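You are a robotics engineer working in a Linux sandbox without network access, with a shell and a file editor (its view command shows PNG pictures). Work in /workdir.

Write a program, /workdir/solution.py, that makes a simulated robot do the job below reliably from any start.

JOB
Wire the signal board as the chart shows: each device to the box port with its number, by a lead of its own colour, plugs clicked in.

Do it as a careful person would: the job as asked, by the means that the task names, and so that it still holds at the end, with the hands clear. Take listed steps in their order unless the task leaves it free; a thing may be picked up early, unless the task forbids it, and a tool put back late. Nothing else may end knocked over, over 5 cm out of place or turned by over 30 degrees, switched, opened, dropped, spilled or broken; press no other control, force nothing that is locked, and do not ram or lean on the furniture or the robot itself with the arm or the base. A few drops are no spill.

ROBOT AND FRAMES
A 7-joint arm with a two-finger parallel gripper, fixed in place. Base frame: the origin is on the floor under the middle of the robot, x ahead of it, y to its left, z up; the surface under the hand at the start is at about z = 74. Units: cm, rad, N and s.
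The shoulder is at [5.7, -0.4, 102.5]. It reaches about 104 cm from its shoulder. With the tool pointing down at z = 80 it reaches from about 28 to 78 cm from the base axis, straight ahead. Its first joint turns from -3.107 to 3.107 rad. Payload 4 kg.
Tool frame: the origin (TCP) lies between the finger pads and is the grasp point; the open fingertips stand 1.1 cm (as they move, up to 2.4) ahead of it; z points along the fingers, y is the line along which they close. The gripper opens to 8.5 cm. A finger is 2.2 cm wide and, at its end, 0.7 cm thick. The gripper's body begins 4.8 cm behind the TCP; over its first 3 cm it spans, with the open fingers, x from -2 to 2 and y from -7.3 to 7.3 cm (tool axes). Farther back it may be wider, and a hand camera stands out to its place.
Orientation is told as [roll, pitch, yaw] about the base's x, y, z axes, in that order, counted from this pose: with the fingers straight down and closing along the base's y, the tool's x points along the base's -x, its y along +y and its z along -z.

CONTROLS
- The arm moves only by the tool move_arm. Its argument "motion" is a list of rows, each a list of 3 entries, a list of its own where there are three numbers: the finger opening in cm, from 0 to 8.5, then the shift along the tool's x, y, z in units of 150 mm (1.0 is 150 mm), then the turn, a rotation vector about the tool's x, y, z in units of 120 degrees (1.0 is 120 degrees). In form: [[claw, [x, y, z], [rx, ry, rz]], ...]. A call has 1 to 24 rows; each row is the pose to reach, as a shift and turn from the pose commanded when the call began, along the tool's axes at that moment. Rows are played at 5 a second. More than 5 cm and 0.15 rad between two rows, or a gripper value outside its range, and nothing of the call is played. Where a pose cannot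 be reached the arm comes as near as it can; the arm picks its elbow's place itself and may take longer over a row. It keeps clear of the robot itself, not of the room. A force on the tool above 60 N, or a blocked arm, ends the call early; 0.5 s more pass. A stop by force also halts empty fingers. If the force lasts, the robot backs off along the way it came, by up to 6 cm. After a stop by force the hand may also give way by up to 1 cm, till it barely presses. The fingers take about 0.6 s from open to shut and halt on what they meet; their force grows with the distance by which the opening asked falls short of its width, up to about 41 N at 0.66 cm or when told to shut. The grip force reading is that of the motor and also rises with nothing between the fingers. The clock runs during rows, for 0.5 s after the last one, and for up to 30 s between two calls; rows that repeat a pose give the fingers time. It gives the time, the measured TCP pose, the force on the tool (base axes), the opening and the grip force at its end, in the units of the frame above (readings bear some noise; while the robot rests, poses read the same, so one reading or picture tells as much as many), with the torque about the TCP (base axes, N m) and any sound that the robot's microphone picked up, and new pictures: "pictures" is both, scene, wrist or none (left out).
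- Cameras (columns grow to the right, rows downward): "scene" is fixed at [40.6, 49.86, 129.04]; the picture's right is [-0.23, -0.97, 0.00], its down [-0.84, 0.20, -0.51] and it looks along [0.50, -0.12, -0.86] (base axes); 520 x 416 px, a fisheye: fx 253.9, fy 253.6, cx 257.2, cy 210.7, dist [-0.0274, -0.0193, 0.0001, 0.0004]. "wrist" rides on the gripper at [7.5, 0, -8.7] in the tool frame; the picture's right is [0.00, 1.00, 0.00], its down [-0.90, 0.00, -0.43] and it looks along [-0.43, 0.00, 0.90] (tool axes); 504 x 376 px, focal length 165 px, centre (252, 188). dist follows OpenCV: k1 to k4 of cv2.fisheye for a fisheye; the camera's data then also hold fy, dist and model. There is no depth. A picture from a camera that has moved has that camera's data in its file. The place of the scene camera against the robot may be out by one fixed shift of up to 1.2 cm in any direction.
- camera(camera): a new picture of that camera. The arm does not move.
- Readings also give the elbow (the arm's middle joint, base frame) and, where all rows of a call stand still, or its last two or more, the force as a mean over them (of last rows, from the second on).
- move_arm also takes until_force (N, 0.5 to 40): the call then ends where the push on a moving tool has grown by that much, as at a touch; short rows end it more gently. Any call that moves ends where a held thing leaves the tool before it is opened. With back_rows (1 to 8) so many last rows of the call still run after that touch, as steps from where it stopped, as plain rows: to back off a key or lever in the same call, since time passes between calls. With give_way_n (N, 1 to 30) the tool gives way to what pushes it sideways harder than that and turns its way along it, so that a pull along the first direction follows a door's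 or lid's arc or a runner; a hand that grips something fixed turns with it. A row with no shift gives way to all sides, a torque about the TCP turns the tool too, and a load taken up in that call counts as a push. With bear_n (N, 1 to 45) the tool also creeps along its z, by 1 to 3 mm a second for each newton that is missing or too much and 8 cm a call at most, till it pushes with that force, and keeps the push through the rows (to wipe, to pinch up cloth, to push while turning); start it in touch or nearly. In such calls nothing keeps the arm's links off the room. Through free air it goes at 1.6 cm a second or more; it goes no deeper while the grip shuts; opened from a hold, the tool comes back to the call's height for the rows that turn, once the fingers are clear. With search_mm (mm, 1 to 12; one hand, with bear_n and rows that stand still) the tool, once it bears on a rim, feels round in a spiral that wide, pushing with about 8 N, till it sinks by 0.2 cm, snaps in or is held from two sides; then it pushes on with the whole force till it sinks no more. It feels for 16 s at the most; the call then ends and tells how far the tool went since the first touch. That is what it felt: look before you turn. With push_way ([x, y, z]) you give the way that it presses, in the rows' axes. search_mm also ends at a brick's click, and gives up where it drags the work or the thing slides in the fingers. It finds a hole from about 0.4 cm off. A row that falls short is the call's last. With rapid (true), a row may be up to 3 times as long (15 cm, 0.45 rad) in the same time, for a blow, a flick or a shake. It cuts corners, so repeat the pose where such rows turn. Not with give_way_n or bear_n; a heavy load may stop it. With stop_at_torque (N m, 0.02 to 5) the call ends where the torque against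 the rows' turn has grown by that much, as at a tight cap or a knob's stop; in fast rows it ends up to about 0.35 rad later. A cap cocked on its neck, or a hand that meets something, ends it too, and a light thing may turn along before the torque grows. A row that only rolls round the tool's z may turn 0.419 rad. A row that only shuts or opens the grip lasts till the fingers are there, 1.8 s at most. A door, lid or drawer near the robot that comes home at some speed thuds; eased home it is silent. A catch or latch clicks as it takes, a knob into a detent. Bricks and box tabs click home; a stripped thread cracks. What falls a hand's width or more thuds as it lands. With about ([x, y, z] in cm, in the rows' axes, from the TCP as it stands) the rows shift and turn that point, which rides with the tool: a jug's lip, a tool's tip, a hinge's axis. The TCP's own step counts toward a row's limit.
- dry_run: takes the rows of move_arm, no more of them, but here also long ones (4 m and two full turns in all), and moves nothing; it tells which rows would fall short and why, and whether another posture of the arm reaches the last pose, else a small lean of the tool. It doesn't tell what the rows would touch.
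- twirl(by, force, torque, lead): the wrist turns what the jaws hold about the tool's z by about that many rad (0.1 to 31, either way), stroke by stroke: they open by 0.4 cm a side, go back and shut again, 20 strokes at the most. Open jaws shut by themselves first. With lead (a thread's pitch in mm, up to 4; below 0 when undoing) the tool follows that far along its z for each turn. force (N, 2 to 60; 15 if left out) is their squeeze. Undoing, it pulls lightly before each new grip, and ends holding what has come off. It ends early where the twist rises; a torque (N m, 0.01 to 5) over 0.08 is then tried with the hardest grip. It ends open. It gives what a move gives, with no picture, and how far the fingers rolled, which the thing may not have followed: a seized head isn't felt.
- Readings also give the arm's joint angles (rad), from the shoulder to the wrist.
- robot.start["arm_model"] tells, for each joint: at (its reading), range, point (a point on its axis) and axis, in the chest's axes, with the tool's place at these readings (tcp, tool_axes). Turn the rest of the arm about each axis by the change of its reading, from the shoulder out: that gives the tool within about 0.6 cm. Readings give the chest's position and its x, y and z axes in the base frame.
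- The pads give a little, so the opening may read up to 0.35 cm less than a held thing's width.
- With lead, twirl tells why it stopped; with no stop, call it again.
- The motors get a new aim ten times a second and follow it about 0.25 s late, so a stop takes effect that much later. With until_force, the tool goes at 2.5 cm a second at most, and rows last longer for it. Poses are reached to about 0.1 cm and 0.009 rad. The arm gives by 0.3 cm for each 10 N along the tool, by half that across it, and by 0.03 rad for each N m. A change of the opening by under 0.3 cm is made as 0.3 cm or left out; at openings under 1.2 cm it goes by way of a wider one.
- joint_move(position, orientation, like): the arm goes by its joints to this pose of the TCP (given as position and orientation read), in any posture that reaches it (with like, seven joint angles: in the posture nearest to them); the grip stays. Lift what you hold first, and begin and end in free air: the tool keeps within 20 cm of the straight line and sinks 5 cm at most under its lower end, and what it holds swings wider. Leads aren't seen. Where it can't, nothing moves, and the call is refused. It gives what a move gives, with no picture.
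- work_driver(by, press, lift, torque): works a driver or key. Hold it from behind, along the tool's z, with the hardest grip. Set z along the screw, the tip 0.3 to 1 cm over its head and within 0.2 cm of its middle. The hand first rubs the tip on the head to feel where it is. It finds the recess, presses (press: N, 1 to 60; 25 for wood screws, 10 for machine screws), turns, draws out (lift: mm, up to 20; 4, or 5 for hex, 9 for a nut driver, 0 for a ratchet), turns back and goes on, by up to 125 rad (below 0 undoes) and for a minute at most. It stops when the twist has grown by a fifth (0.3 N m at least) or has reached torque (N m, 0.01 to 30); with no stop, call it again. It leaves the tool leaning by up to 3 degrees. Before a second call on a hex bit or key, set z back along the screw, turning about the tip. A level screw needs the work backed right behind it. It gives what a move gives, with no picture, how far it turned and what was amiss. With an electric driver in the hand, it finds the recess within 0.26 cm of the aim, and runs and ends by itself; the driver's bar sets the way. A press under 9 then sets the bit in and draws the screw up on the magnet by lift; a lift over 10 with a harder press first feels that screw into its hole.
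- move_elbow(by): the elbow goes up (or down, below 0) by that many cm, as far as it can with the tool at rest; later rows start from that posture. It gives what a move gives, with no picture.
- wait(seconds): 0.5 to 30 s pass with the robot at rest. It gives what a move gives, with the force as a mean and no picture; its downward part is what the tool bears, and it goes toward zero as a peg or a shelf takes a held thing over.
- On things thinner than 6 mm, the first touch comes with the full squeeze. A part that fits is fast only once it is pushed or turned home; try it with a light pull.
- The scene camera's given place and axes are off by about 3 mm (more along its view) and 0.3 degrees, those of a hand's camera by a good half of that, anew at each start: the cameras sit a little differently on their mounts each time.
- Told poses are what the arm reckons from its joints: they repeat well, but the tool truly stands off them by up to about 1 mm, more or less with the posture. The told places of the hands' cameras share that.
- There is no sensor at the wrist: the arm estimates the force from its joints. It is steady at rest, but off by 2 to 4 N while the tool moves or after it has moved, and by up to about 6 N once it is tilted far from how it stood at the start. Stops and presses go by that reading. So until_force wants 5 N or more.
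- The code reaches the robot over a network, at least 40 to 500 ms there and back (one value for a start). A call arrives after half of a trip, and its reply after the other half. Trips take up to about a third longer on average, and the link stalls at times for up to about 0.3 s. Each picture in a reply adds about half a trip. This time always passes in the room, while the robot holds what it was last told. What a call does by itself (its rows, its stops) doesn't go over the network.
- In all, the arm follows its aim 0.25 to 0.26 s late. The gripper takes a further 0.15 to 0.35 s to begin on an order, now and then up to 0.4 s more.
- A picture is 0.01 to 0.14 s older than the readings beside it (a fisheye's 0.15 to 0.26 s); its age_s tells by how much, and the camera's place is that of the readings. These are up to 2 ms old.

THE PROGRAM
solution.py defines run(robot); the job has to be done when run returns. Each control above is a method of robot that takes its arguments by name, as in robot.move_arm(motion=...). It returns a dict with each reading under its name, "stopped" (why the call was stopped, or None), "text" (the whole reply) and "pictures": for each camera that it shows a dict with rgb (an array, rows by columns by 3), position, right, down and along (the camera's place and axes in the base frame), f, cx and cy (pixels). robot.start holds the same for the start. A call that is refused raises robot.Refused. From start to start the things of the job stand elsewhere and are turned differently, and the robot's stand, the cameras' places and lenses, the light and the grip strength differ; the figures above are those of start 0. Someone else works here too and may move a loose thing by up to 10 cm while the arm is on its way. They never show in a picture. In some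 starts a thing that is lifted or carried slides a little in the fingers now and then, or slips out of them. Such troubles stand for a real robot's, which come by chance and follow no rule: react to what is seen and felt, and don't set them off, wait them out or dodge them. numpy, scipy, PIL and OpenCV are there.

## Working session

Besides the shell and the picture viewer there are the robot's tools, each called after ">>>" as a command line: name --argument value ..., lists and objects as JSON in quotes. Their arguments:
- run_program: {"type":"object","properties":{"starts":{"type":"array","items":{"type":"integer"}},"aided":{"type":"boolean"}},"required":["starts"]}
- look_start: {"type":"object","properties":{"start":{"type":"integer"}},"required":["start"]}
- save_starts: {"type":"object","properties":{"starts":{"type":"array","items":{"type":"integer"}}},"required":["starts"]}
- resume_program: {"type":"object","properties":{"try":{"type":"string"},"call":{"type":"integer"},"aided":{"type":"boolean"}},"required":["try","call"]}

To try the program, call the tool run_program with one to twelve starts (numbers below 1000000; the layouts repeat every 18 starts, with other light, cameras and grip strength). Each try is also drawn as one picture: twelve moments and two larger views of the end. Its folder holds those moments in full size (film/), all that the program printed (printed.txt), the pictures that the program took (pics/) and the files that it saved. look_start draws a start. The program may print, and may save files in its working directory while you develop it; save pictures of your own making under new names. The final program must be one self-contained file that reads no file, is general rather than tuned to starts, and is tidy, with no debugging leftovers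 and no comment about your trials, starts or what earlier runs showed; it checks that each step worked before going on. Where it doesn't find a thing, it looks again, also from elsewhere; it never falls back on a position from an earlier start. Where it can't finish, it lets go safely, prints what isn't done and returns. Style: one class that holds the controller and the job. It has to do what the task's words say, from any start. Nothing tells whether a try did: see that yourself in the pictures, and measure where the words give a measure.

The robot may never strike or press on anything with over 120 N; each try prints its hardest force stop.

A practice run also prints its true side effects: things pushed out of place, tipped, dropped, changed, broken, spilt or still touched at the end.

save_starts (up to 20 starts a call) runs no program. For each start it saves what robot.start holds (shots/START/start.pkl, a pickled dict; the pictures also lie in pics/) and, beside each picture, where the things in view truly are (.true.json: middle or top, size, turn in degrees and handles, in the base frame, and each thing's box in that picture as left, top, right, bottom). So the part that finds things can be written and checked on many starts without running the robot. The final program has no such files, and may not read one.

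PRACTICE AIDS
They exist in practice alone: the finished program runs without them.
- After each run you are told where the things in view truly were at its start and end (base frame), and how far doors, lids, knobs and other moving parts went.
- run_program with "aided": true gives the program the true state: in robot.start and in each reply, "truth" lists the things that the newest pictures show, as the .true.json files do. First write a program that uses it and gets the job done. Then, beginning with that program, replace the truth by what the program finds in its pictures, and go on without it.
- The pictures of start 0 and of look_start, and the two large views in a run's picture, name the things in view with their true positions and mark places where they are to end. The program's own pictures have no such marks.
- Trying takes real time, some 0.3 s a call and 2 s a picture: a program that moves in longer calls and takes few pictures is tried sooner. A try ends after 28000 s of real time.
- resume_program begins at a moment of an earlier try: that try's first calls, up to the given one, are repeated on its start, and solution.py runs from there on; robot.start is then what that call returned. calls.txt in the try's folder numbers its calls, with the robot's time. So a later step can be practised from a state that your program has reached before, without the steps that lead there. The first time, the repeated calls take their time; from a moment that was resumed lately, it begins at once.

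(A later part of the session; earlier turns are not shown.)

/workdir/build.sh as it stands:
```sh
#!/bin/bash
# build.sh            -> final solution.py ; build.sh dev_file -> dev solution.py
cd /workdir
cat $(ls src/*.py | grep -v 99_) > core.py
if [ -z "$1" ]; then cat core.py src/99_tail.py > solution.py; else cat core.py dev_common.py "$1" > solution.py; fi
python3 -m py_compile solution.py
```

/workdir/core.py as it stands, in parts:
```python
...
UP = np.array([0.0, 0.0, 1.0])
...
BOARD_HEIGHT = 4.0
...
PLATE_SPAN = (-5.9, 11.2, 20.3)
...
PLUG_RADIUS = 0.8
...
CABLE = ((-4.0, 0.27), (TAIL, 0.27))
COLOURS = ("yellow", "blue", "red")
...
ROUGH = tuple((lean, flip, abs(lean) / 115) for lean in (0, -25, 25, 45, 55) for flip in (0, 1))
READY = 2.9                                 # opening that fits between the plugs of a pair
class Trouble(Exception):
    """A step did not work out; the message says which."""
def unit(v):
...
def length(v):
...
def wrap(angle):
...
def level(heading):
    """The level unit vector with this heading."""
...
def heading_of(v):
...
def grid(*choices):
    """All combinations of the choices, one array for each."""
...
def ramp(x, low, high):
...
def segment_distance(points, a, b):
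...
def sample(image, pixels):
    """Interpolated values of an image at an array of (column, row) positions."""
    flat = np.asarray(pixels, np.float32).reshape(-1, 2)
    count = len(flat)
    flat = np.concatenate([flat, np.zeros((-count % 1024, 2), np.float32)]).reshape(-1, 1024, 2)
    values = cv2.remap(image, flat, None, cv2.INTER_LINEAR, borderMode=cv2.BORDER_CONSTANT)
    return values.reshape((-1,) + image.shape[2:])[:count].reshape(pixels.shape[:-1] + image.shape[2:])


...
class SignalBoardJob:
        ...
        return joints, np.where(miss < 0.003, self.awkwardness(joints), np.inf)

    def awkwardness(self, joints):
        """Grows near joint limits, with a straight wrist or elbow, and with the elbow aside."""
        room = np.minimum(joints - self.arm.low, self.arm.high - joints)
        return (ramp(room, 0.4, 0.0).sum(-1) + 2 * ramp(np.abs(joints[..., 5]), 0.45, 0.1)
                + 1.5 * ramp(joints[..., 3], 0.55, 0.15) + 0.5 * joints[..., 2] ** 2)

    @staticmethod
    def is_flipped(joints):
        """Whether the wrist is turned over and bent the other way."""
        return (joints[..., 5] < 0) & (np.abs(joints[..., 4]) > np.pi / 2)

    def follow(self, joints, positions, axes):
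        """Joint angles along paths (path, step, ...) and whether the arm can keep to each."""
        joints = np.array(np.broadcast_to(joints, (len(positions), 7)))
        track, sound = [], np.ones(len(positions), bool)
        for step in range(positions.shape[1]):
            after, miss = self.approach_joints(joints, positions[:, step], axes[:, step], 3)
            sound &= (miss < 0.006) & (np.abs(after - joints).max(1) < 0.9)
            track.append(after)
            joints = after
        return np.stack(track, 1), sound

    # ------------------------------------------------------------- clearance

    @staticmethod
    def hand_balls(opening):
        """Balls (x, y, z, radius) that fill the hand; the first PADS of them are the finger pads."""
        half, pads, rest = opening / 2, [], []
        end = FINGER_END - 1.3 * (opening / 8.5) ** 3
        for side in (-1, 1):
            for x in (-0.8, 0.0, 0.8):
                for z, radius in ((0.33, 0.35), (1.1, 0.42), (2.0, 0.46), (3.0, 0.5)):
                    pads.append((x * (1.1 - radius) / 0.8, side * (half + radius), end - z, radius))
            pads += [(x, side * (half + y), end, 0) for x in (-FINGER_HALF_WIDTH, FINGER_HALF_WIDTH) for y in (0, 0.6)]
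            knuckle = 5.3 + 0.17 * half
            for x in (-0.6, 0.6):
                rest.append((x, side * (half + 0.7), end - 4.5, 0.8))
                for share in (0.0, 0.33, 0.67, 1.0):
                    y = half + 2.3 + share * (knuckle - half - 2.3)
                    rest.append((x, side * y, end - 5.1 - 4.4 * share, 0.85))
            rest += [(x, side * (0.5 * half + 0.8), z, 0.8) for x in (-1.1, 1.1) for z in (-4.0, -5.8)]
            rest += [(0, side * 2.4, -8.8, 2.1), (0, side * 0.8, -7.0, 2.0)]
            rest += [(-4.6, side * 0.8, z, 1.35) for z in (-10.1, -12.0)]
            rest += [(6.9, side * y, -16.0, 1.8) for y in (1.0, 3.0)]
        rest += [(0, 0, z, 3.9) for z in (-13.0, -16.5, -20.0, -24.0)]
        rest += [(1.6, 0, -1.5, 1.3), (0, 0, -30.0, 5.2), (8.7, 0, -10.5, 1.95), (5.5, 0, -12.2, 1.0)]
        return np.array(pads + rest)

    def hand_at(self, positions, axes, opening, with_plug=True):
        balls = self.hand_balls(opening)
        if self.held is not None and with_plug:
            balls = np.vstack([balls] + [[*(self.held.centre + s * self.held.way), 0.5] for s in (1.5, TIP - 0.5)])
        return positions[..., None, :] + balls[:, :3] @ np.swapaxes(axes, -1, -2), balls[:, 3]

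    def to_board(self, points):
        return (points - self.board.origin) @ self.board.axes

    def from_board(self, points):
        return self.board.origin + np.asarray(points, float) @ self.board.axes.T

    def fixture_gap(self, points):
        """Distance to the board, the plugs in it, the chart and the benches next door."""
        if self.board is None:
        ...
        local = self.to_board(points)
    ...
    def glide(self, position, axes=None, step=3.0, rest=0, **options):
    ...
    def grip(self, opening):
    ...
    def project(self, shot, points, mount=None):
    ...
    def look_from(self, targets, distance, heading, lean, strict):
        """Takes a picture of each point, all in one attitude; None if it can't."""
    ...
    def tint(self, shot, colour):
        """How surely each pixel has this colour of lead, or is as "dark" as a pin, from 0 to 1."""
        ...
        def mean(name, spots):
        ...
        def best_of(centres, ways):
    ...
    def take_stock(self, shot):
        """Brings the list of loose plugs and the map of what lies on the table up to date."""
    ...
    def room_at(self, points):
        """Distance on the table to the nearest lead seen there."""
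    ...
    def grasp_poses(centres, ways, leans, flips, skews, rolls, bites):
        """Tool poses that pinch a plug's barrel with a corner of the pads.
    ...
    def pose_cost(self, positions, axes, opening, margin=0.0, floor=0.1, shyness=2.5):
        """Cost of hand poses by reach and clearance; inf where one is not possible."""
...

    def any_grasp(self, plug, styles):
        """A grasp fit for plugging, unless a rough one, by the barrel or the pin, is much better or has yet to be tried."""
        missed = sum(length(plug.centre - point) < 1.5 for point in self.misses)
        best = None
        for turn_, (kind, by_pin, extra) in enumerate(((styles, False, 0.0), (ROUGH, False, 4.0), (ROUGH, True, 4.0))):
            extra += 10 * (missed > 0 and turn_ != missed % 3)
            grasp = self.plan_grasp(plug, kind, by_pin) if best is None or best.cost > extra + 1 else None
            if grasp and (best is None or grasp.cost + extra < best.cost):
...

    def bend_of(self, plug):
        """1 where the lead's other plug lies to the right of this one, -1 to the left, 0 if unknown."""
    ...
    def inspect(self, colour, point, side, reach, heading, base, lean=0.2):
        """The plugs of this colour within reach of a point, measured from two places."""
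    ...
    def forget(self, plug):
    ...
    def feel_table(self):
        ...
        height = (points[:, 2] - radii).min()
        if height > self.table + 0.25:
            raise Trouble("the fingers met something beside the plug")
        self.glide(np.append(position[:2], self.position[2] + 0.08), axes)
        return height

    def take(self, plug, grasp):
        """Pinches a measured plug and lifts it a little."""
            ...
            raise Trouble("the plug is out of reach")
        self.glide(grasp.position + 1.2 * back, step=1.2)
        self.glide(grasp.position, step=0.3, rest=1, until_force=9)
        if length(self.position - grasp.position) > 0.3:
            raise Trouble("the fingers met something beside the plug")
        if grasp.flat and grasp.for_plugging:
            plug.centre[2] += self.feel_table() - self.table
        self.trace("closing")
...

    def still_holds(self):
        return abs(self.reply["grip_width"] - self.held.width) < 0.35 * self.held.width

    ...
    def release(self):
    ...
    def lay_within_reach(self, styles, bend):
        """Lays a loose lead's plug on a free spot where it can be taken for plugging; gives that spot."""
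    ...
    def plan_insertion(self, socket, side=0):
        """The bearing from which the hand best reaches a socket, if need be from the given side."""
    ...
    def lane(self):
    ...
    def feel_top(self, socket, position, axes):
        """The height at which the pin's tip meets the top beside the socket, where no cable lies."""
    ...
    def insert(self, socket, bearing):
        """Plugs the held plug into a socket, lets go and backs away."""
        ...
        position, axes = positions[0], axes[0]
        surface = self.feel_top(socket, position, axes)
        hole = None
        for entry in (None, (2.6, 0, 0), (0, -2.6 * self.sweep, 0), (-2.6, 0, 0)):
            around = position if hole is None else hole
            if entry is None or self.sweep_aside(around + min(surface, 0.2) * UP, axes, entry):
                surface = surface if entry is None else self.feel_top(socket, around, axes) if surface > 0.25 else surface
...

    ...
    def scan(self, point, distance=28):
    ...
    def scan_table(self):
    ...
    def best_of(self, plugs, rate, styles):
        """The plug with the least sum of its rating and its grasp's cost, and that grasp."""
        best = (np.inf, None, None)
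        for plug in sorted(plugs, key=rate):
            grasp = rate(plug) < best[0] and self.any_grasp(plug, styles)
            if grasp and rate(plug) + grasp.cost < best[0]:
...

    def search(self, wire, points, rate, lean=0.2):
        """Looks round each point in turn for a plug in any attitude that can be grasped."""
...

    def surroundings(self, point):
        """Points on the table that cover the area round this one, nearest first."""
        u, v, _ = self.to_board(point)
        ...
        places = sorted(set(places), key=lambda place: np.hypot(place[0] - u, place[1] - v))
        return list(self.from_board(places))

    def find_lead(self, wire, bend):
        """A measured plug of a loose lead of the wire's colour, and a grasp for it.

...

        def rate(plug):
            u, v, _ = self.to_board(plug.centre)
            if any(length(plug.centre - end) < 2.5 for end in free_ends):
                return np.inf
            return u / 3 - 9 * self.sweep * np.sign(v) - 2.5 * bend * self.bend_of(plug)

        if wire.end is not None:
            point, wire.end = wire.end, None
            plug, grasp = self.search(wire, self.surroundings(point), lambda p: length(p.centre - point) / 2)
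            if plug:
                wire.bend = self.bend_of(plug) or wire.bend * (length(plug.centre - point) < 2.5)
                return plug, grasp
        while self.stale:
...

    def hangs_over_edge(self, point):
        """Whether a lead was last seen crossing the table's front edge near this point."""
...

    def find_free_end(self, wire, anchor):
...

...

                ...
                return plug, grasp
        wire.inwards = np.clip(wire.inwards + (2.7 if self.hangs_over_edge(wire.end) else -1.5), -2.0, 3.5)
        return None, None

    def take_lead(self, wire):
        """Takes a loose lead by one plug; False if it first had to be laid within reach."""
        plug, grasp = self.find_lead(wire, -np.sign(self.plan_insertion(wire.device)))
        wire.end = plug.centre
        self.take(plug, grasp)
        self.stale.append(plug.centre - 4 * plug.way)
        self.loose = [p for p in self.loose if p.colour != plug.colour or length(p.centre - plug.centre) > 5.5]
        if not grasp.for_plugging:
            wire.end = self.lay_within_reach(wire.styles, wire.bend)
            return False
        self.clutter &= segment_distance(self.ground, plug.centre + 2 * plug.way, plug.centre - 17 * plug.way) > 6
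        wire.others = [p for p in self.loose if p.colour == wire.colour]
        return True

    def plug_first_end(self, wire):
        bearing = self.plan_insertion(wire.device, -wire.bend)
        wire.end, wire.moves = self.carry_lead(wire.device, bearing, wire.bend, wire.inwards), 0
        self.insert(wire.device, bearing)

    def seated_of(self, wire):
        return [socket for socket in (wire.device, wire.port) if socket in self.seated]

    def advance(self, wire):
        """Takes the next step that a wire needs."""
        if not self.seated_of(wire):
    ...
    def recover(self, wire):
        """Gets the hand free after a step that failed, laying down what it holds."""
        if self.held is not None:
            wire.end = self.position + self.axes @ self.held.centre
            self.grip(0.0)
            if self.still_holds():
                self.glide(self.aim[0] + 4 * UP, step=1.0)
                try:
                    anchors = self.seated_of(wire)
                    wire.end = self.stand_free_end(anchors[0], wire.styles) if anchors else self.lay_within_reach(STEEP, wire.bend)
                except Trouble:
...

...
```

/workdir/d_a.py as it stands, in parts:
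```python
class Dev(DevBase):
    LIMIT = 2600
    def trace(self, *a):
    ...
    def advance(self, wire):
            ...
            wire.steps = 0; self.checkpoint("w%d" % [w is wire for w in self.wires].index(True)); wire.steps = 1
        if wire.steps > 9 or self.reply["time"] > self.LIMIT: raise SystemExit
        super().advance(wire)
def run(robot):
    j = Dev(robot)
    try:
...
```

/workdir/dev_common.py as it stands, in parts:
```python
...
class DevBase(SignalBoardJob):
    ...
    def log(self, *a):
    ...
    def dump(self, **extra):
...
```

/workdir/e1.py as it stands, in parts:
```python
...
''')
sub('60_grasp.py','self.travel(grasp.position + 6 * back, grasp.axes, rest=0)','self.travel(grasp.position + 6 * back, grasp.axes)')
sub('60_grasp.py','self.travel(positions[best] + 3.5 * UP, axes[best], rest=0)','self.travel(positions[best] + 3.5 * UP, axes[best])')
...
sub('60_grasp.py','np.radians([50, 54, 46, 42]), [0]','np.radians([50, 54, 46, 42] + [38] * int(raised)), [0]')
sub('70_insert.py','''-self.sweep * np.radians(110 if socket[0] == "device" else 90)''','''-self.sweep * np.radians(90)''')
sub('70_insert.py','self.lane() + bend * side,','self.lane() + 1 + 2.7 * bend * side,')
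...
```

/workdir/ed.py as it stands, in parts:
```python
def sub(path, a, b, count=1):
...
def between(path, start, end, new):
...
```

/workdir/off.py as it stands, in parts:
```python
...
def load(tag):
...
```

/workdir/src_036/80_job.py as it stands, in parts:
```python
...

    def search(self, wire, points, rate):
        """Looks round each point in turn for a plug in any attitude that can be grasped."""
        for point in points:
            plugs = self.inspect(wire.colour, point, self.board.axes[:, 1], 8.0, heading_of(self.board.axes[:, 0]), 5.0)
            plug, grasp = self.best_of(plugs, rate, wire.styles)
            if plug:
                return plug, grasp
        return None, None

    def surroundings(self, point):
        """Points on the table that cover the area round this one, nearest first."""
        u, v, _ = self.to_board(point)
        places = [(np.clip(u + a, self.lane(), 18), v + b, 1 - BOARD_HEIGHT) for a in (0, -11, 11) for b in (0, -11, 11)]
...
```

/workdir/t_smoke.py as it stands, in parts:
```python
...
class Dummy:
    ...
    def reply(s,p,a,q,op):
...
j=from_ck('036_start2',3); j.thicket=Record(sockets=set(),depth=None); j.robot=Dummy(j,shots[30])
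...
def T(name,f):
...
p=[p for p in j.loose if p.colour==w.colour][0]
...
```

View /workdir/v/s.png

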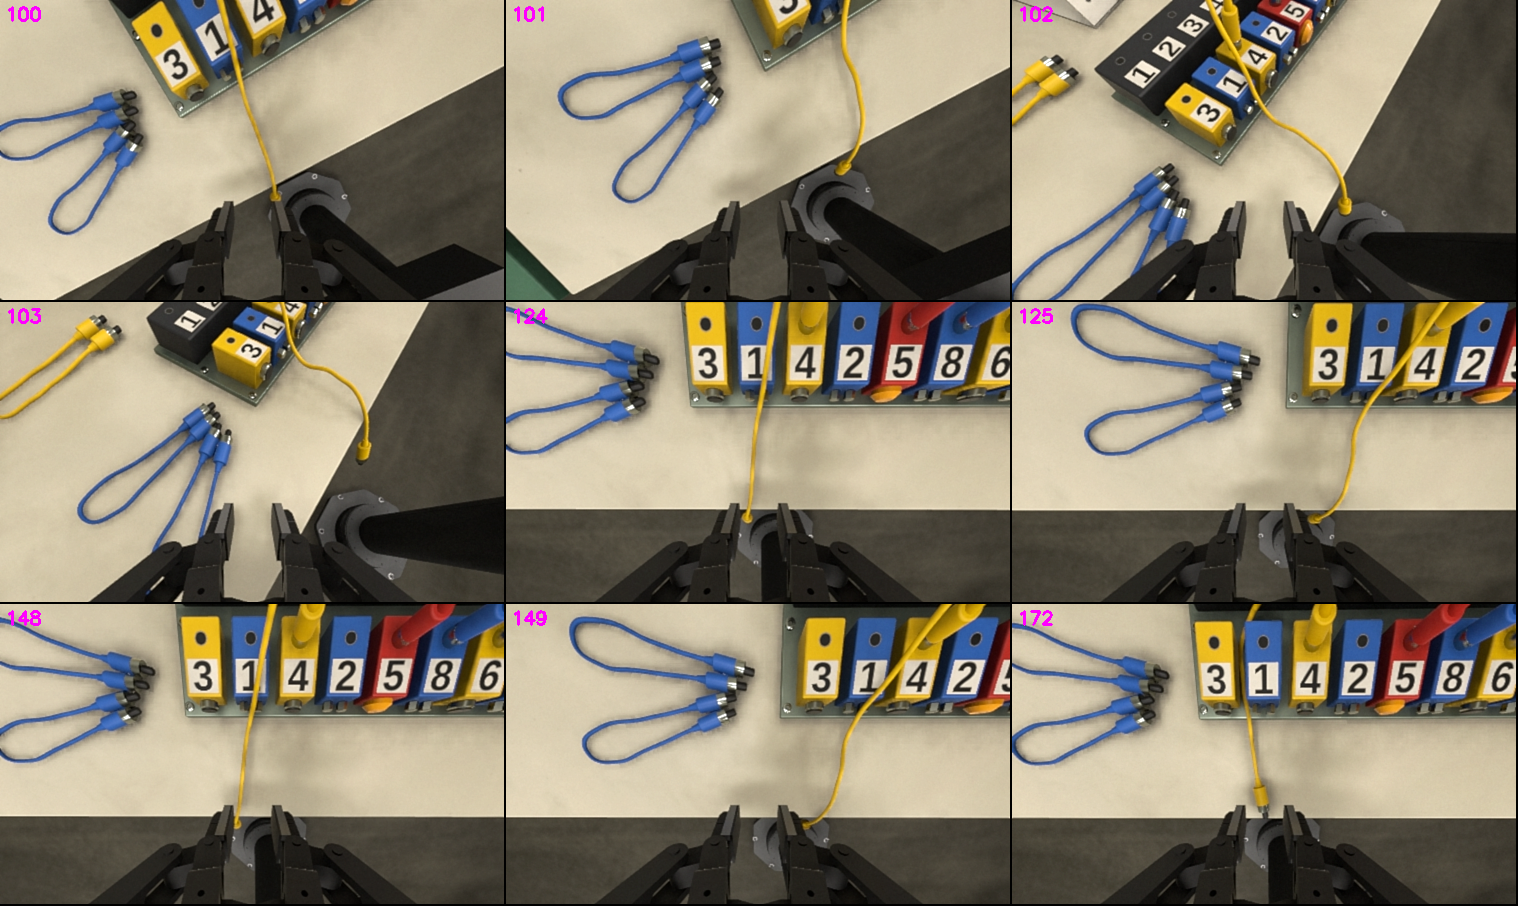

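```bash
cd /workdir; cat > t_set.py <<'E'
import glob,re,pickle,sys,numpy as np
from core import *
rows=[]
num=lambda s:[float(x) for x in re.findall(r'-?\d+\.?\d*',s)]
for run in sys.argv[1:]:
  for d in sorted(glob.glob('runs/%s_start*'%run)):
    D=pickle.load(open(d+'/dump.pkl','rb')); bh=np.degrees(heading_of(D['board'].axes[:,0]))
    L=[l.split('] ',1)[1].strip() for l in open(d+'/log.txt') if l.startswith('[')]
    for i,l in enumerate(L):
        if not l.startswith('set down'): continue
        s=num(l.split('#')[0])
        if abs(s[2]+3.2)>0.05: continue
        g=max(k for k in range(i) if L[k].startswith('grip'))
        gh=num(L[g].split('#')[0]); 
        sh=L[g].split('#')[-1]
        ms=[num(L[k].split('#')[0]) for k in range(max(0,g-6),g) if L[k].startswith('measured') and L[k].endswith('#'+sh)]
        if not ms: continue
        hh=gh[-3]
        m=min(ms,key=lambda m:min(abs(wrap(np.radians(m[3]-hh))),abs(wrap(np.radians(m[3]-hh+180)))))
        nx=[k for k in range(i+1,min(len(L),i+8)) if L[k].startswith('measured')]
        if not nx: continue
        a=min([num(L[k].split('#')[0]) for k in nx],key=lambda a:np.hypot(a[0]-s[0],a[1]-s[1]))
        if np.hypot(a[0]-s[0],a[1]-s[1])>4: continue
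        again=False
        for k in range(nx[0],len(L)):
            if L[k].startswith('set down'): again=True;break
            if L[k].startswith('hanging'): break
        old=np.array(m[:2]); oh=np.radians(m[3]-bh); new=np.array(s[:2]); 
        rows.append((d.split('start')[1],old,oh,new,np.radians(s[3]-bh),np.radians(a[3]-bh),again,np.hypot(a[0]-s[0],a[1]-s[1]),bh))
print(len(rows), 'again', sum(r[6] for r in rows))
for back in (0,6,10,14,20,40,1000):
    x=np.array([wrap(heading_of(r[3]-(r[1]-back*level(r[2])[:2]))-r[4]) for r in rows]); y=np.array([wrap(r[5]-r[4]) for r in rows])
    k=(x@y)/(x@x); print(back,'k %.2f'%k,'rms before %.0f after %.0f'%(np.degrees(np.sqrt((y**2).mean())),np.degrees(np.sqrt(((y-k*x)**2).mean()))))
for r in rows:
    if r[6]: print(r[0],r[1].round(),int(np.degrees(r[2])+r[8]),'->',r[3].round(),int(np.degrees(r[4])+r[8]),'became',int(np.degrees(r[5])+r[8]),'relaxed',int(np.degrees(heading_of(r[3]-(r[1]-12*level(r[2])[:2])))+r[8]),'moved %.1f'%r[7])
E
python3 t_set.py 038
```

```text
69 again 14
0 k 0.08 rms before 28 after 26
6 k 0.14 rms before 28 after 24
10 k 0.15 rms before 28 after 24
14 k 0.16 rms before 28 after 24
20 k 0.16 rms before 28 after 24
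40 k 0.12 rms before 28 after 26
1000 k 0.08 rms before 28 after 27
15 [  9. -29.] 90 -> [ -6. -27.] 60 became 102 relaxed 136 moved 0.5
15 [-7. 19.] -167 -> [-9. 30.] 100 became 137 relaxed 149 moved 0.8
15 [-8. 30.] 137 -> [-3. 39.] 80 became 108 relaxed 101 moved 3.4
15 [-3. 36.] 108 -> [-9. 33.] 100 became 127 relaxed 136 moved 1.0
15 [-8. 28.] 167 -> [-6. 36.] 80 became 130 relaxed 130 moved 3.5
15 [-2. 30.] 133 -> [-9. 30.] 80 became 143 relaxed 150 moved 1.4
17 [  6. -27.] 91 -> [ -6. -30.] -59 became -71 relaxed 144 moved 0.6
17 [ 19. -20.] 71 -> [  3. -30.] 40 became 35 relaxed 174 moved 0.2
17 [ 21. -29.] 80 -> [  3. -30.] 40 became 13 relaxed 147 moved 0.6
3 [19. 19.] -71 -> [ 0. 30.] -20 became -54 relaxed 179 moved 0.2
7 [-7. 27.] -67 -> [ 0. 36.] -40 became -41 relaxed -12 moved 0.8
8 [16. 20.] -110 -> [ 0. 30.] -40 became -42 relaxed -176 moved 0.4
8 [19. 29.] -91 -> [-9. 30.] 100 became 114 relaxed -158 moved 0.9
8 [ 18. -19.] 69 -> [  0. -33.] -59 became -99 relaxed -166 moved 0.8
```

```bash
cd /workdir; cat ed.py; cp -r src src_038b; cat > e4.py <<'E'
from ed import *
sub('60_grasp','''    def any_grasp(self, plug, styles):
        """A grasp fit for plugging, unless a rough one, by the barrel or the pin, is much better or has yet to be tried."""
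        missed = sum(length(plug.centre - point) < 1.5 for point in self.misses)
        best = None
        for turn_, (kind, by_pin, extra) in enumerate(((styles, False, 0.0), (ROUGH, False, 4.0), (ROUGH, True, 4.0))):
            extra += 10 * (missed > 0 and turn_ != missed % 3)
''','''    def missed(self, plug):
        """How often a plug at this place could not be measured or taken."""
        return sum(length(plug.centre - point) < 2.2 for point in self.misses)

    def any_grasp(self, plug, styles):
        """A grasp fit for plugging, unless a rough one, by the barrel or the pin, is much better or has yet to be tried."""
        missed, best = self.missed(plug), None
        for number, (kind, by_pin, extra) in enumerate(((styles, False, 0.0), (ROUGH, False, 4.0), (ROUGH, True, 4.0))):
            extra += 10 * (missed > 0 and number != missed % 3)
''')
sub('60_grasp','''        if height > self.table + 0.25:
''','''        if height > self.table + 0.25:
            self.trace("MET table", height - self.table, self.reply["ft_force"], self.reply["stopped"])
''')
sub('60_grasp','''        self.glide(grasp.position + 1.2 * back, step=1.2)
        self.glide(grasp.position, step=0.3, rest=1, until_force=9)
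        if length(self.position - grasp.position) > 0.3:
''','''        self.glide(grasp.position + 1.2 * back, step=1.2)
        before = np.array(self.reply["ft_force"])
        self.glide(grasp.position, step=0.3, rest=1, until_force=9)
        if length(self.position - grasp.position) > 0.3:
            self.trace("MET", self.position - grasp.position, back, before, np.array(self.reply["ft_force"]), self.reply["stopped"], grasp.info, "call", self.robot.n)
''')
sub('60_grasp','''    def still_holds(self):''','''    def plan_cable_grasp(self, plug):
        """A stretch of cable behind a plug, with room for the fingers on both sides, and a grasp for it."""
        side, behind = level(heading_of(plug.way) + np.pi / 2), plug.centre - 6 * plug.way
        shots = self.look_from([behind - 3.5 * side, behind + 3.5 * side], 17, heading_of(behind), 0.1, 0.6)
        if shots is None:
            return None, None
        self.take_stock(shots[1])
        back, across, heights, skews = grid(np.arange(4, 13, 0.75), np.arange(-4, 4.01, 0.125), [0.3, 0.8, 1.3],
                                            np.radians(np.arange(-48, 49, 12)))
        centres = plug.centre + np.outer(back, np.cross(UP, side)) + np.outer(across, side)
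        centres[:, 2] = self.table + heights
        ways = level(heading_of(plug.way) + skews)

        def tints(colours, offsets):
            spots = np.column_stack(grid([-1.1, 0, 1.1], offsets)) @ np.stack([ways, np.cross(UP, ways)], 1)
            pixels = [self.project(shot, centres[:, None] + spots) for shot in shots]
            return np.array([sample(sum(self.tint(shot, colour) for colour in colours) * shot.free, where).mean(1)
                             for shot, where in zip(shots, pixels)])

        score = (tints([plug.colour], [-0.15, 0.15]).min(0) - 3 * tints(COLOURS, [-1.4, -0.7, 0.7, 1.4]).max(0)
                 - 0.02 * back - 0.03 * np.abs(across))
        kept, style = grid(np.argsort(-score)[:40], range(len(ROUGH)))
        leans, flips, wish = np.array(ROUGH)[style].T
        positions, axes = self.grasp_poses(centres[kept], ways[kept], np.radians(leans), flips, 0 * leans, 0 * leans,
                                           heights[kept] - 0.12)
        cost = (np.where(score[kept] > 0.2, -10 * score[kept], np.inf) + 3 * wish
                + sum(self.pose_cost(positions + rise * UP, axes, 1.3) for rise in (0, 5)))
        best = int(np.argmin(cost))
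        self.trace("cable", score[kept[best]], back[kept[best]], across[kept[best]], heights[kept[best]], cost[best])
        if not np.isfinite(cost[best]):
            return None, None
        return (Record(colour=plug.colour, centre=centres[kept[best]], way=ways[kept[best]]),
                Record(position=positions[best], axes=axes[best], opening=1.3, width=2 * CABLE[0][1] - 0.06,
                       flat=True, for_plugging=False, info=leans[best]))

    def draw_aside(self, plug):
        """Draws a plug that is hard to get at into the open by its cable; gives its new place, or None if it can't."""
        cable, grasp = self.plan_cable_grasp(plug)
        if cable is None:
            return None
        self.take(cable, grasp)
        shifts = 5.5 * level(np.radians(np.arange(0, 360, 20)))
        places = plug.centre + shifts
        room = np.min([self.room_at(places), self.fixture_gap(places), self.to_board(places)[:, 0] - self.edge - 3], 0)
        cost = self.pose_cost(grasp.position + shifts + UP, np.array([grasp.axes] * len(shifts)), READY) - 2 * room
        shift = shifts[np.argmin(cost)] * np.isfinite(cost.min())
        self.glide(grasp.position + shift + 2 * UP, step=1.0)
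        self.glide(grasp.position + shift + 0.5 * UP, step=0.3, until_force=7)
        self.release()
        self.glide(self.aim[0] + 2 * UP - 3 * self.axes[:, 2])
        self.misses = [point for point in self.misses if length(point - plug.centre) > 4]
        self.trace("drawn", shift)
        return plug.centre + shift

    def still_holds(self):''')
sub('70_insert','''        surface = self.feel_top(socket, position, axes)
        hole = None
''','''        surface = self.feel_top(socket, position, axes)
        if surface < -0.45:
            raise Trouble("the plug has turned in the fingers")
        hole = None
''')
between('80_job','    def search(self','    def surroundings','''    def search(self, wire, points, rate):
        """Looks round each point in turn for a plug in any attitude; gives the first and its grasp, if it has one."""
        for point, lean in points:
            plugs = self.inspect(wire.colour, point, self.board.axes[:, 1], 8.0, heading_of(self.board.axes[:, 0]), 5.0, lean)
            plugs = [plug for plug in plugs if np.isfinite(rate(plug))]
            if plugs and self.seated_of(wire):
                plugs = [min(plugs, key=rate)]
            if plugs:
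                return self.best_of(plugs, rate, wire.styles)
        return None, None

''')
sub('80_job','''        best = (np.inf, None, None)
        for plug in sorted(plugs, key=rate):
''','''        plugs = sorted((plug for plug in plugs if np.isfinite(rate(plug))), key=rate)
        best = (np.inf, plugs[0] if plugs else None, None)
        for plug in plugs:
''')
sub('80_job','''        """The plug with the least sum of its rating and its grasp's cost, and that grasp."""''','''        """The plug with the least sum of its rating and its grasp's cost, and that grasp, if it has one."""''')
sub('80_job','''        """Points on the table that cover the area round this one, nearest first."""''','''        """Points on the table that cover the area round this one, nearest first, each with a lean to look at it."""''')
sub('80_job','''        return list(self.from_board(places))
''','''        return [(point, 0.2) for point in self.from_board(places)]
''')
between('80_job','    def find_lead(self','    def hangs_over_edge','''    @staticmethod
    def is_known(plug, others):
        return any(length(plug.centre - other.centre) < 1.2 and plug.way @ other.way > 0.9 for other in others)

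    def find_lead(self, wire, bend):
        """A plug of a loose lead of the wire's colour, and a grasp for it if it could be measured and has one.

        Leads in front of the board go first, then those on the side where it is finished, while few arch in the way.
        """
        free_ends = [other.end for other in self.wires if other.colour == wire.colour and len(self.seated_of(other)) == 1]

        def rate(plug):
            u, v, _ = self.to_board(plug.centre)
            if any(length(plug.centre - end) < 2.5 for end in free_ends):
                return np.inf
            in_lane = u < PLATE_SPAN[0] and abs(v) < PLATE_SPAN[2] + 3
            return u / 3 - 9 * (1.3 if in_lane else self.sweep * np.sign(v)) - 2.5 * bend * self.bend_of(plug)

        while self.stale:
            self.scan(self.stale.pop())
        if wire.end is not None:
            point, wire.end = wire.end, None
            plug, grasp = self.search(wire, self.surroundings(point),
                                      lambda p: np.inf if self.is_known(p, wire.others) else length(p.centre - point) / 2)
            if plug:
                wire.bend = self.bend_of(plug) or wire.bend * (length(plug.centre - point) < 2.5)
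                return plug, grasp
        scanned = False
        for _ in range(5):
            plug, grasp = self.best_of([p for p in self.loose if p.colour == wire.colour], rate, wire.styles)
            if plug and (grasp is None or self.missed(plug) >= 2):
                return plug, None
            if plug:
                self.trace("chosen", plug.colour, self.to_board(plug.centre), np.degrees(heading_of(plug.way)), grasp.for_plugging, self.bend_of(plug))
                rough, heading = plug, heading_of(plug.centre)
                heading += 0.5 * wrap(heading_of(rough.way) - heading) * grasp.for_plugging
                plugs = self.inspect(wire.colour, rough.centre, unit(np.cross(UP, rough.way)), 2.0, heading, 3.5)
                plug, grasp = self.best_of(plugs, lambda p: 3 * length(p.centre - rough.centre), wire.styles)
                if plug is None:
                    self.misses.append(rough.centre)
                    self.forget(rough)
                    self.scan(rough.centre)
            elif scanned:
                places = [(u, v, 1 - BOARD_HEIGHT) for u in (self.lane() + 2, 2, 13) for v in (-22, -11, 0, 11, 22)]
                plug, grasp = self.search(wire, [(point, 0.2) for point in self.from_board(places)], rate)
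            else:
                self.scan_table()
                scanned = True
            if plug:
                wire.bend = self.bend_of(plug)
                return plug, grasp
        raise Trouble("no %s lead could be found" % wire.colour)

''')
between('80_job','        def rate(plug):\n            known = any','        wire.inwards = np.clip','''        def rate(plug):
            lying = plug.centre[2] < self.table + PLUG_RADIUS + 0.1
            if self.is_known(plug, wire.others) or length(plug.centre - base) > 28 or (lying and self.bend_of(plug)):
                return np.inf
            return length(plug.centre - wire.end) / 4 + 3 * lying + 2 * ramp(plug.way @ unit(base - plug.centre), 0, 0.7)

        places = [place for place in self.surroundings(wire.end) if length(place[0] - base) < 24]
        places.insert(1, (self.from_board([PLATE_SPAN[0] - 0.6, self.to_board(wire.end)[1], 2.5 - BOARD_HEIGHT]), 0.7))
        plug, grasp = self.search(wire, places, rate)
        if grasp:
            return plug, grasp
''')
between('80_job','    def take_lead(self','    def plug_first_end','''    def take_lead(self, wire):
        """Takes a loose lead by one plug; False if it first had to be laid within reach."""
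        plug, grasp = self.find_lead(wire, -np.sign(self.plan_insertion(wire.device)))
        wire.end = plug.centre
        wire.others = [p for p in self.loose if p.colour == wire.colour and length(p.centre - plug.centre) > 5.5]
        if grasp is None or grasp.cost > 16 or self.missed(plug) >= 2:
            place = self.draw_aside(plug)
            if place is not None:
                wire.end = place
                return False
        if grasp is None:
            self.forget(plug)
            wire.end = None
            raise Trouble("the plug cannot be got at")
        self.take(plug, grasp)
        self.loose = [p for p in self.loose if p.colour != plug.colour or length(p.centre - plug.centre) > 5.5]
        if not grasp.for_plugging:
            wire.end = self.lay_within_reach(wire.styles, wire.bend)
            return False
        self.stale.append(plug.centre - 4 * plug.way)
        self.clutter &= segment_distance(self.ground, plug.centre + 2 * plug.way, plug.centre - 17 * plug.way) > 6
        return True

''')
sub('80_job','''        if self.held is not None:
            wire.end = self.position + self.axes @ self.held.centre
            self.grip(0.0)
''','''        if self.held is not None:
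            place = self.position + self.axes @ self.held.centre
            if not self.seated_of(wire):
                way = np.linspace(wire.end, place, 1 + int(length(place - wire.end) / 20 + 0.7))
                self.stale += [np.append(point[:2], self.table) for point in way]
            wire.end = place
            self.grip(0.0)
''')
E
python3 e4.py && ./build.sh d_a.py && python3 t_smoke.py | tail -8; cat t_smoke.py
```

```text
def sub(path, a, b, count=1):
    path='/workdir/src/'+path
    s=open(path).read(); assert a in s, (path,a); open(path,'w').write(s.replace(a,b,count))
def between(path, start, end, new):
    path='/workdir/src/'+path
    s=open(path).read(); a=s.index(start); b=s.index(end,a) if end else len(s); open(path,'w').write(s[:a]+new+s[b:])
# runs rare paths against a robot that only follows its rows
from off import *
class Dummy:
    class Refused(Exception): pass
    def __init__(s,j,shot): s.j=j; s.shot=shot; s.t=0; s.width=1.55; s.snap=False
    def reply(s,p,a,q,op):
        s.t+=1
        return dict(position=p,orientation=Rotation.from_matrix(a@TOLD_AXES).as_euler('xyz'),stopped=None,text='',time=s.t,ft_force=[0,0,0],grip_width=op if op>1 else s.width,grip_force=40,heard='snap' if s.snap else None,**{'joint angles':q})
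    def move_arm(s,motion,**o):
        j=s.j; p0,a0=j.aim; q=j.joints[None]; last=(np.zeros(3),np.zeros(3))
        assert len(motion)<=24
        for op,d,r in motion:
            d=np.array(d)*15; r=np.array(r)*np.radians(120)
            assert length(d-last[0])<=5.001 and length(turn_between(turn(last[1]),turn(r)))<=0.1501,(d,r,last); last=(d,r)
            p,a=p0+a0@d,a0@turn(r); q=j.approach_joints(q,p[None],a[None],4)[0]
        return s.reply(p,a,q[0],op)
    def same(s,**k): return s.reply(s.j.position,s.j.axes,s.j.joints,s.j.opening)
    wait=move_elbow=same
    def joint_move(s,position,orientation,like): return s.reply(np.array(position),Rotation.from_euler('xyz',orientation).as_matrix()@TOLD_AXES,like,s.j.opening)
    def camera(s,camera): return dict(s.same(),pictures=dict(wrist=dict(rgb=s.shot.rgb,f=s.shot.f,cx=252,cy=188)))
_,shots,D=load('036_start2')
j=from_ck('036_start2',3); j.thicket=Record(sockets=set(),depth=None); j.robot=Dummy(j,shots[30])
for w in j.wires: w.inwards=0.0; w.steps=0
j.trace=lambda *a: print('   ',*[str(x)[:50] for x in a])
w=j.wires[3]
def T(name,f):
    t=time.time()
    try: r=f()
    except Trouble as e: r='Trouble %s'%e
    print(name,str(r)[:100],'%.1fs'%(time.time()-t))
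p=[p for p in j.loose if p.colour==w.colour][0]
T('grasp',lambda:j.any_grasp(p,STEEP).info)
T('pin',lambda:j.plan_grasp(p,ROUGH,True).info)
j.feel_table=lambda:j.table
T('take',lambda:j.take(p,j.any_grasp(p,STEEP)))
j.robot.snap=True
T('first',lambda:j.plug_first_end(w)); print(j.seated)
j.robot.snap=False
T('free',lambda:j.find_free_end(w,w.device))
T('unplug',lambda:j.unplug(w.device,w))
T('first',lambda:j.plug_first_end(w))
T('recover',lambda:j.recover(w)); print(j.held)
T('take',lambda:j.take(p,j.any_grasp(p,STEEP)))
T('letgo',lambda:j.let_go())
T('check',lambda:j.check_sockets([]))
j.loose=[]; w.end=None
T('find',lambda:j.find_lead(w,1))
T('ready',lambda:j.take_ready_posture())Traceback (most recent call last):
  File "/workdir/e4.py", line 2, in <module>
    sub('60_grasp','''    def any_grasp(self, plug, styles):
    ~~~^^^^^^^^^^^^^^^^^^^^^^^^^^^^^^^^^^^^^^^^^^^^^^^^^^^^^
            """A grasp fit for plugging, unless a rough one, by the barrel or the pin, is much better or has yet to be tried."""
            ^^^^^^^^^^^^^^^^^^^^^^^^^^^^^^^^^^^^^^^^^^^^^^^^^^^^^^^^^^^^^^^^^^^^^^^^^^^^^^^^^^^^^^^^^^^^^^^^^^^^^^^^^^^^^^^^^^^^
    ...<12 lines>...
                extra += 10 * (missed > 0 and number != missed % 3)
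                ^^^^^^^^^^^^^^^^^^^^^^^^^^^^^^^^^^^^^^^^^^^^^^^^^^^
    ''')
    ^^^^
  File "/workdir/ed.py", line 3, in sub
    s=open(path).read(); assert a in s, (path,a); open(path,'w').write(s.replace(a,b,count))
      ~~~~^^^^^^
FileNotFoundError: [Errno 2] No such file or directory: '/workdir/src/60_grasp'
```

```bash
cd /workdir; sed -i "s#path='/workdir/src/'+path#path='/workdir/src/'+path+('' if path.endswith('.py') else '.py')#" ed.py; python3 - <<'E'
s=open('/workdir/e4.py').read()
s=s.replace('''        self.take(plug, grasp)
        self.loose = [p for p in self.loose if p.colour != plug''','''        self.take(plug, grasp)
        self.stale.append(plug.centre - 4 * plug.way)
        self.loose = [p for p in self.loose if p.colour != plug''').replace('''            return False
        self.stale.append(plug.centre - 4 * plug.way)
''','''            return False
''')
open('/workdir/e4.py','w').write(s)
E
python3 e4.py && ./build.sh d_a.py && python3 t_smoke.py | tail -8; cat d_v.py | head -30
```

```text
    closing
    grip 1.55 40 [-0.6  -0.    2.03] [0.69 0.   0.72] [46.    0.    0.    0.62 -0.1   2.9   0.53] [90. 46. -0.]
take None 0.3s
    insertion ('device', 2) 140.0 3.452630076730569
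    hanging
first Trouble the plug has turned in the fingers 0.5s
{('device', 1), ('device', 0), ('port', 1), ('device', 3), ('port', 0), ('port', 2)}
free (None, None) 10.0s
from PIL import Image
def run(robot):
    j = DevBase(robot, "/workdir/runs/038_start10/ck_w6.pkl")
    j.aim = (j.position, j.axes); j.opening = 2.4; j.held = None
    p, a = j.aim; ims = []
    side = a[:, 1] * np.sign(a[0, 1])
    for back, out in ((3, 0), (3, 2), (3, 4), (3, 6), (6, 7), (12, 7)):
        j.glide(p - back * a[:, 2] + out * side, step=1.0, rest=2)
        print(back, out, j.reply["ft_force"], j.reply["wrist_torque"], j.reply.get("heard"))
        w = robot.camera(camera="wrist")["pictures"]["wrist"]["rgb"]; s = robot.camera(camera="scene")["pictures"]["scene"]["rgb"]
        ims.append(np.hstack([w[:, :400], cv2.resize(s[210:320, 300:410], (376, 376), interpolation=cv2.INTER_CUBIC)]))
    Image.fromarray(np.vstack([np.hstack(ims[k:k + 2]) for k in (0, 2, 4)]).astype(np.uint8)).resize((1164, 846)).save("sheet.png")Traceback (most recent call last):
  File "/workdir/t_smoke.py", line 40, in <module>
    T('unplug',lambda:j.unplug(w.device,w))
    ~^^^^^^^^^^^^^^^^^^^^^^^^^^^^^^^^^^^^^^
  File "/workdir/t_smoke.py", line 28, in T
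    try: r=f()
           ~^^
  File "/workdir/t_smoke.py", line 40, in <lambda>
    T('unplug',lambda:j.unplug(w.device,w))
                      ~~~~~~~~^^^^^^^^^^^^
  File "/workdir/core.py", line 1519, in unplug
    self.seated.remove(socket)
    ~~~~~~~~~~~~~~~~~~^^^^^^^^
KeyError: ('device', 2)
```

```bash
cd /workdir; sed -i 's/^j.feel_table=lambda:j.table/j.feel_table=lambda:j.table; j.feel_top=lambda *a:0.0/' t_smoke.py; cat >> t_smoke.py <<'E'
T('aside',lambda:j.draw_aside(p))
E
python3 t_smoke.py | grep -v "^   " ; cat > mkr.py <<'E'
# mkr.py run wire [limit]: dev build that resumes from a checkpoint
import sys,subprocess,pickle,glob
d=glob.glob('/workdir/runs/'+sys.argv[1])[0]; ck='%s/ck_w%s.pkl'%(d,sys.argv[2])
s=open('d_a.py').read()
s=s.replace('j = Dev(robot)','j = Dev(robot, "%s"); j.survey = lambda: None'%ck)
if len(sys.argv)>3: s=s.replace('LIMIT = 2600','LIMIT = %s'%sys.argv[3])
open('d_r.py','w').write(s); subprocess.run(['./build.sh','d_r.py'])
import core
print('call',pickle.load(open(ck,'rb'))['n'])
E
sed -i 's/wire.steps > 9 or/wire.steps > 12 or/; s/LIMIT = 2600/LIMIT = 3600/' d_a.py; sed -i 's/LIMIT = 2600/LIMIT = 3600/' mkr.py; python3 mkr.py 038_start8 8
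```

```text
grasp [46.    0.    0.    0.62 -0.1   2.9   0.53] 0.1s
pin [0.   0.   0.   0.62 3.35 1.3  3.22] 0.0s
take None 0.2s
first None 0.4s
{('device', 0), ('port', 1), ('device', 2), ('port', 0), ('device', 1), ('port', 2), ('device', 3)}
free (None, None) 10.1s
unplug None 0.4s
first Trouble the plug did not click in 0.7s
recover None 0.9s
None
take None 0.8s
letgo [ 53.44 -23.71  74.82] 0.0s
check None 0.7s
call 625Traceback (most recent call last):
  File "/workdir/t_smoke.py", line 47, in <module>
    T('find',lambda:j.find_lead(w,1))
    ~^^^^^^^^^^^^^^^^^^^^^^^^^^^^^^^^
  File "/workdir/t_smoke.py", line 28, in T
    try: r=f()
           ~^^
  File "/workdir/t_smoke.py", line 47, in <lambda>
    T('find',lambda:j.find_lead(w,1))
                    ~~~~~~~~~~~^^^^^
  File "/workdir/core.py", line 1647, in find_lead
    plugs = self.inspect(wire.colour, rough.centre, unit(np.cross(UP, rough.way)), 2.0, heading, 3.5)
  File "/workdir/core.py", line 1102, in inspect
    self.take_stock(shots[1])
    ~~~~~~~~~~~~~~~^^^^^^^^^^
  File "/workdir/core.py", line 972, in take_stock
    self.clutter[seen] = sample(coloured, self.project(shot, self.ground[seen])) > 0.5
                         ~~~~~~^^^^^^^^^^^^^^^^^^^^^^^^^^^^^^^^^^^^^^^^^^^^^^^^^
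  File "/workdir/core.py", line 138, in sample
    values = cv2.remap(image, flat, None, cv2.INTER_LINEAR, borderMode=cv2.BORDER_CONSTANT)
cv2.error: OpenCV(4.12.0) /io/opencv/modules/imgproc/src/imgwarp.cpp:1703: error: (-215:Assertion failed) !_map1.empty() in function 'remap'
```

>>> resume_program --try "038_start8" --call 625 --aided true

```text
start 8: the program ran to its end; ended at 1230 s after 0 calls; force stops 0; side effects: none; picture: runs/042_start8/film.png
truly, at the start (base frame, cm): yellow lead middle [71.2, 29.1, 74.3]; yellow plug middle [72.3, 21.4, 74.8], turned 18.0 degrees; yellow plug middle [75.5, 20.3, 74.8], turned 150.0 degrees; blue lead middle [47.0, 37.1, 74.3]; blue plug middle [48.4, 27.1, 74.8], turned 64.0 degrees; blue plug middle [51.6, 28.2, 74.8], turned 170.0 degrees; yellow lead middle [74.3, 41.0, 74.3]; yellow plug middle [72.3, 31.1, 74.8], turned 15.0 degrees; blue lead middle [60.8, 42.5, 74.3]; blue plug middle [57.5, 33.1, 74.8], turned 37.0 degrees; blue plug middle [60.8, 32.5, 74.8], turned 142.0 degrees; red lead middle [43.3, -2.8, 74.3]; red plug middle [43.7, 7.3, 74.8], turned -151.0 degrees; red plug middle [47.0, 6.6, 74.8], turned -50.0 degrees; blue lead middle [67.8, -33.2, 74.3]; blue plug middle [65.4, -23.4, 74.8], turned -84.0 degrees
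truly, at the end (base frame, cm): yellow lead middle [65.1, 17.5, 85.0]; blue lead middle [61.2, 21.1, 83.9]; yellow lead middle [62.7, 10.9, 87.5]; blue lead middle [59.6, 14.3, 83.7]; blue plug middle [56.2, 6.2, 79.6], turned 144.0 degrees; red lead middle [60.8, 5.9, 86.8]; red plug middle [56.2, 2.0, 79.6], turned -91.0 degrees; blue lead middle [67.4, -33.2, 74.3]; blue plug middle [65.3, -23.4, 74.8], turned -172.0 degrees; blue plug middle [66.9, -23.2, 74.8], turned 3.0 degrees; yellow lead middle [59.5, -10.6, 80.1]; yellow plug middle [65.3, -6.5, 79.6], turned -71.0 degrees; yellow plug middle [53.2, -19.3, 75.1], turned -111.0 degrees; blue lead middle [63.2, -3.4, 87.2]; blue plug middle [65.3, -10.6, 79.6], turned -93.0 degrees; blue plug middle [56.2, -2.3, 79.6], turned 148.0 degrees
```

```bash
cd /workdir; cat runs/042_start8/log.txt | tail; python3 - <<'E'
from ed import *
sub('00_head','np.zeros((-count % 1024, 2), np.float32)','np.zeros((1024 - count % 1024, 2), np.float32)')
E
python3 -c "
import pickle,core
d=pickle.load(open('runs/038_start8/ck_w8.pkl','rb')); print(d.keys()); print([w.steps for w in d['wires']], d['seated'])"
```

```text
    self.advance(wire)
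    ~~~~~~~~~~~~^^^^^^
  File "solution.py", line 1949, in advance
    wire.steps = 0; self.checkpoint("w%d" % [w is wire for w in self.wires].index(True)); wire.steps = 1
                    ~~~~~~~~~~~~~~~^^^^^^^^^^^^^^^^^^^^^^^^^^^^^^^^^^^^^^^^^^^^^^^^^^^^^
  File "solution.py", line 1875, in checkpoint
    pickle.dump(d, open("ck_%s.pkl" % name, "wb")); self.log("CHECKPOINT", name, "call", self.robot.n)
    ~~~~~~~~~~~^^^^^^^^^^^^^^^^^^^^^^^^^^^^^^^^^^^
AttributeError: Can't get local object 'run.<locals>.<lambda>'

dict_keys(['board', 'chart', 'table', 'edge', 'white', 'wires', 'sweep', 'seated', 'loose', 'stale', 'misses', 'held', 'ground', 'clutter', 'thicket', 'clicked', 'popped', 'idle', 'position', 'axes', 'joints', 'aim', 'opening', 'arm', 'mount', 'wire', 'n', 'reply'])
[2, 3, 6, 5, 2, 2, 2, 5, 0] {('port', 0), ('device', 3), ('device', 0), ('port', 3), ('device', 6), ('port', 6), ('port', 2), ('port', 7), ('device', 2), ('device', 8), ('port', 5), ('device', 5), ('device', 1), ('port', 4), ('port', 1), ('device', 4)}
```

```bash
cd /workdir; python3 - <<'E'
s=open('mkr.py').read()
s=s.replace('''\'j = Dev(robot, "%s"); j.survey = lambda: None\'%ck''','''\'Dev.survey = lambda s: None; j = Dev(robot, "%s")\'%ck''')
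open('mkr.py','w').write(s)
E
python3 mkr.py 038_start8 8; python3 t_smoke.py | grep -v "^   " | tail -3
```

```text
call 625
find Trouble no yellow lead could be found 27.0s
ready None 0.0s
aside None 1.4s
```

>>> resume_program --try "038_start8" --call 625 --aided true

```text
start 8: the program ran to its end; ended at 1575 s after 181 calls; force stops 0; side effects: none; picture: runs/043_start8/film.png
truly, at the start (base frame, cm): yellow lead middle [71.2, 29.1, 74.3]; yellow plug middle [72.3, 21.4, 74.8], turned 18.0 degrees; yellow plug middle [75.5, 20.3, 74.8], turned 150.0 degrees; blue lead middle [47.0, 37.1, 74.3]; blue plug middle [48.4, 27.1, 74.8], turned 64.0 degrees; blue plug middle [51.6, 28.2, 74.8], turned 170.0 degrees; yellow lead middle [74.3, 41.0, 74.3]; yellow plug middle [72.3, 31.1, 74.8], turned 15.0 degrees; blue lead middle [60.8, 42.5, 74.3]; blue plug middle [57.5, 33.1, 74.8], turned 37.0 degrees; blue plug middle [60.8, 32.5, 74.8], turned 142.0 degrees; red lead middle [43.3, -2.8, 74.3]; red plug middle [43.7, 7.3, 74.8], turned -151.0 degrees; red plug middle [47.0, 6.6, 74.8], turned -50.0 degrees; blue lead middle [67.8, -33.2, 74.3]; blue plug middle [65.4, -23.4, 74.8], turned -84.0 degrees
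truly, at the end (base frame, cm): yellow lead middle [65.1, 17.5, 85.0]; yellow plug middle [65.3, 10.5, 79.6], turned 82.0 degrees; yellow plug middle [56.3, 18.8, 79.6], turned 146.0 degrees; blue lead middle [61.2, 21.1, 83.9]; blue plug middle [56.3, 14.7, 79.6], turned 92.0 degrees; blue plug middle [65.3, 18.7, 79.6], turned -59.0 degrees; yellow lead middle [62.7, 10.9, 87.5]; yellow plug middle [65.3, 6.2, 79.6], turned 152.0 degrees; yellow plug middle [56.2, 10.4, 79.6], turned 139.0 degrees; blue lead middle [59.6, 14.3, 83.7]; blue plug middle [56.2, 6.2, 79.6], turned 144.0 degrees; blue plug middle [65.3, 14.6, 79.6], turned -78.0 degrees; red lead middle [60.8, 5.9, 86.8]; red plug middle [56.2, 2.0, 79.6], turned -91.0 degrees; red plug middle [65.3, 2.0, 79.6], turned -102.0 degrees; blue lead middle [62.6, -9.1, 86.1]
Every device is wired to its port.
```

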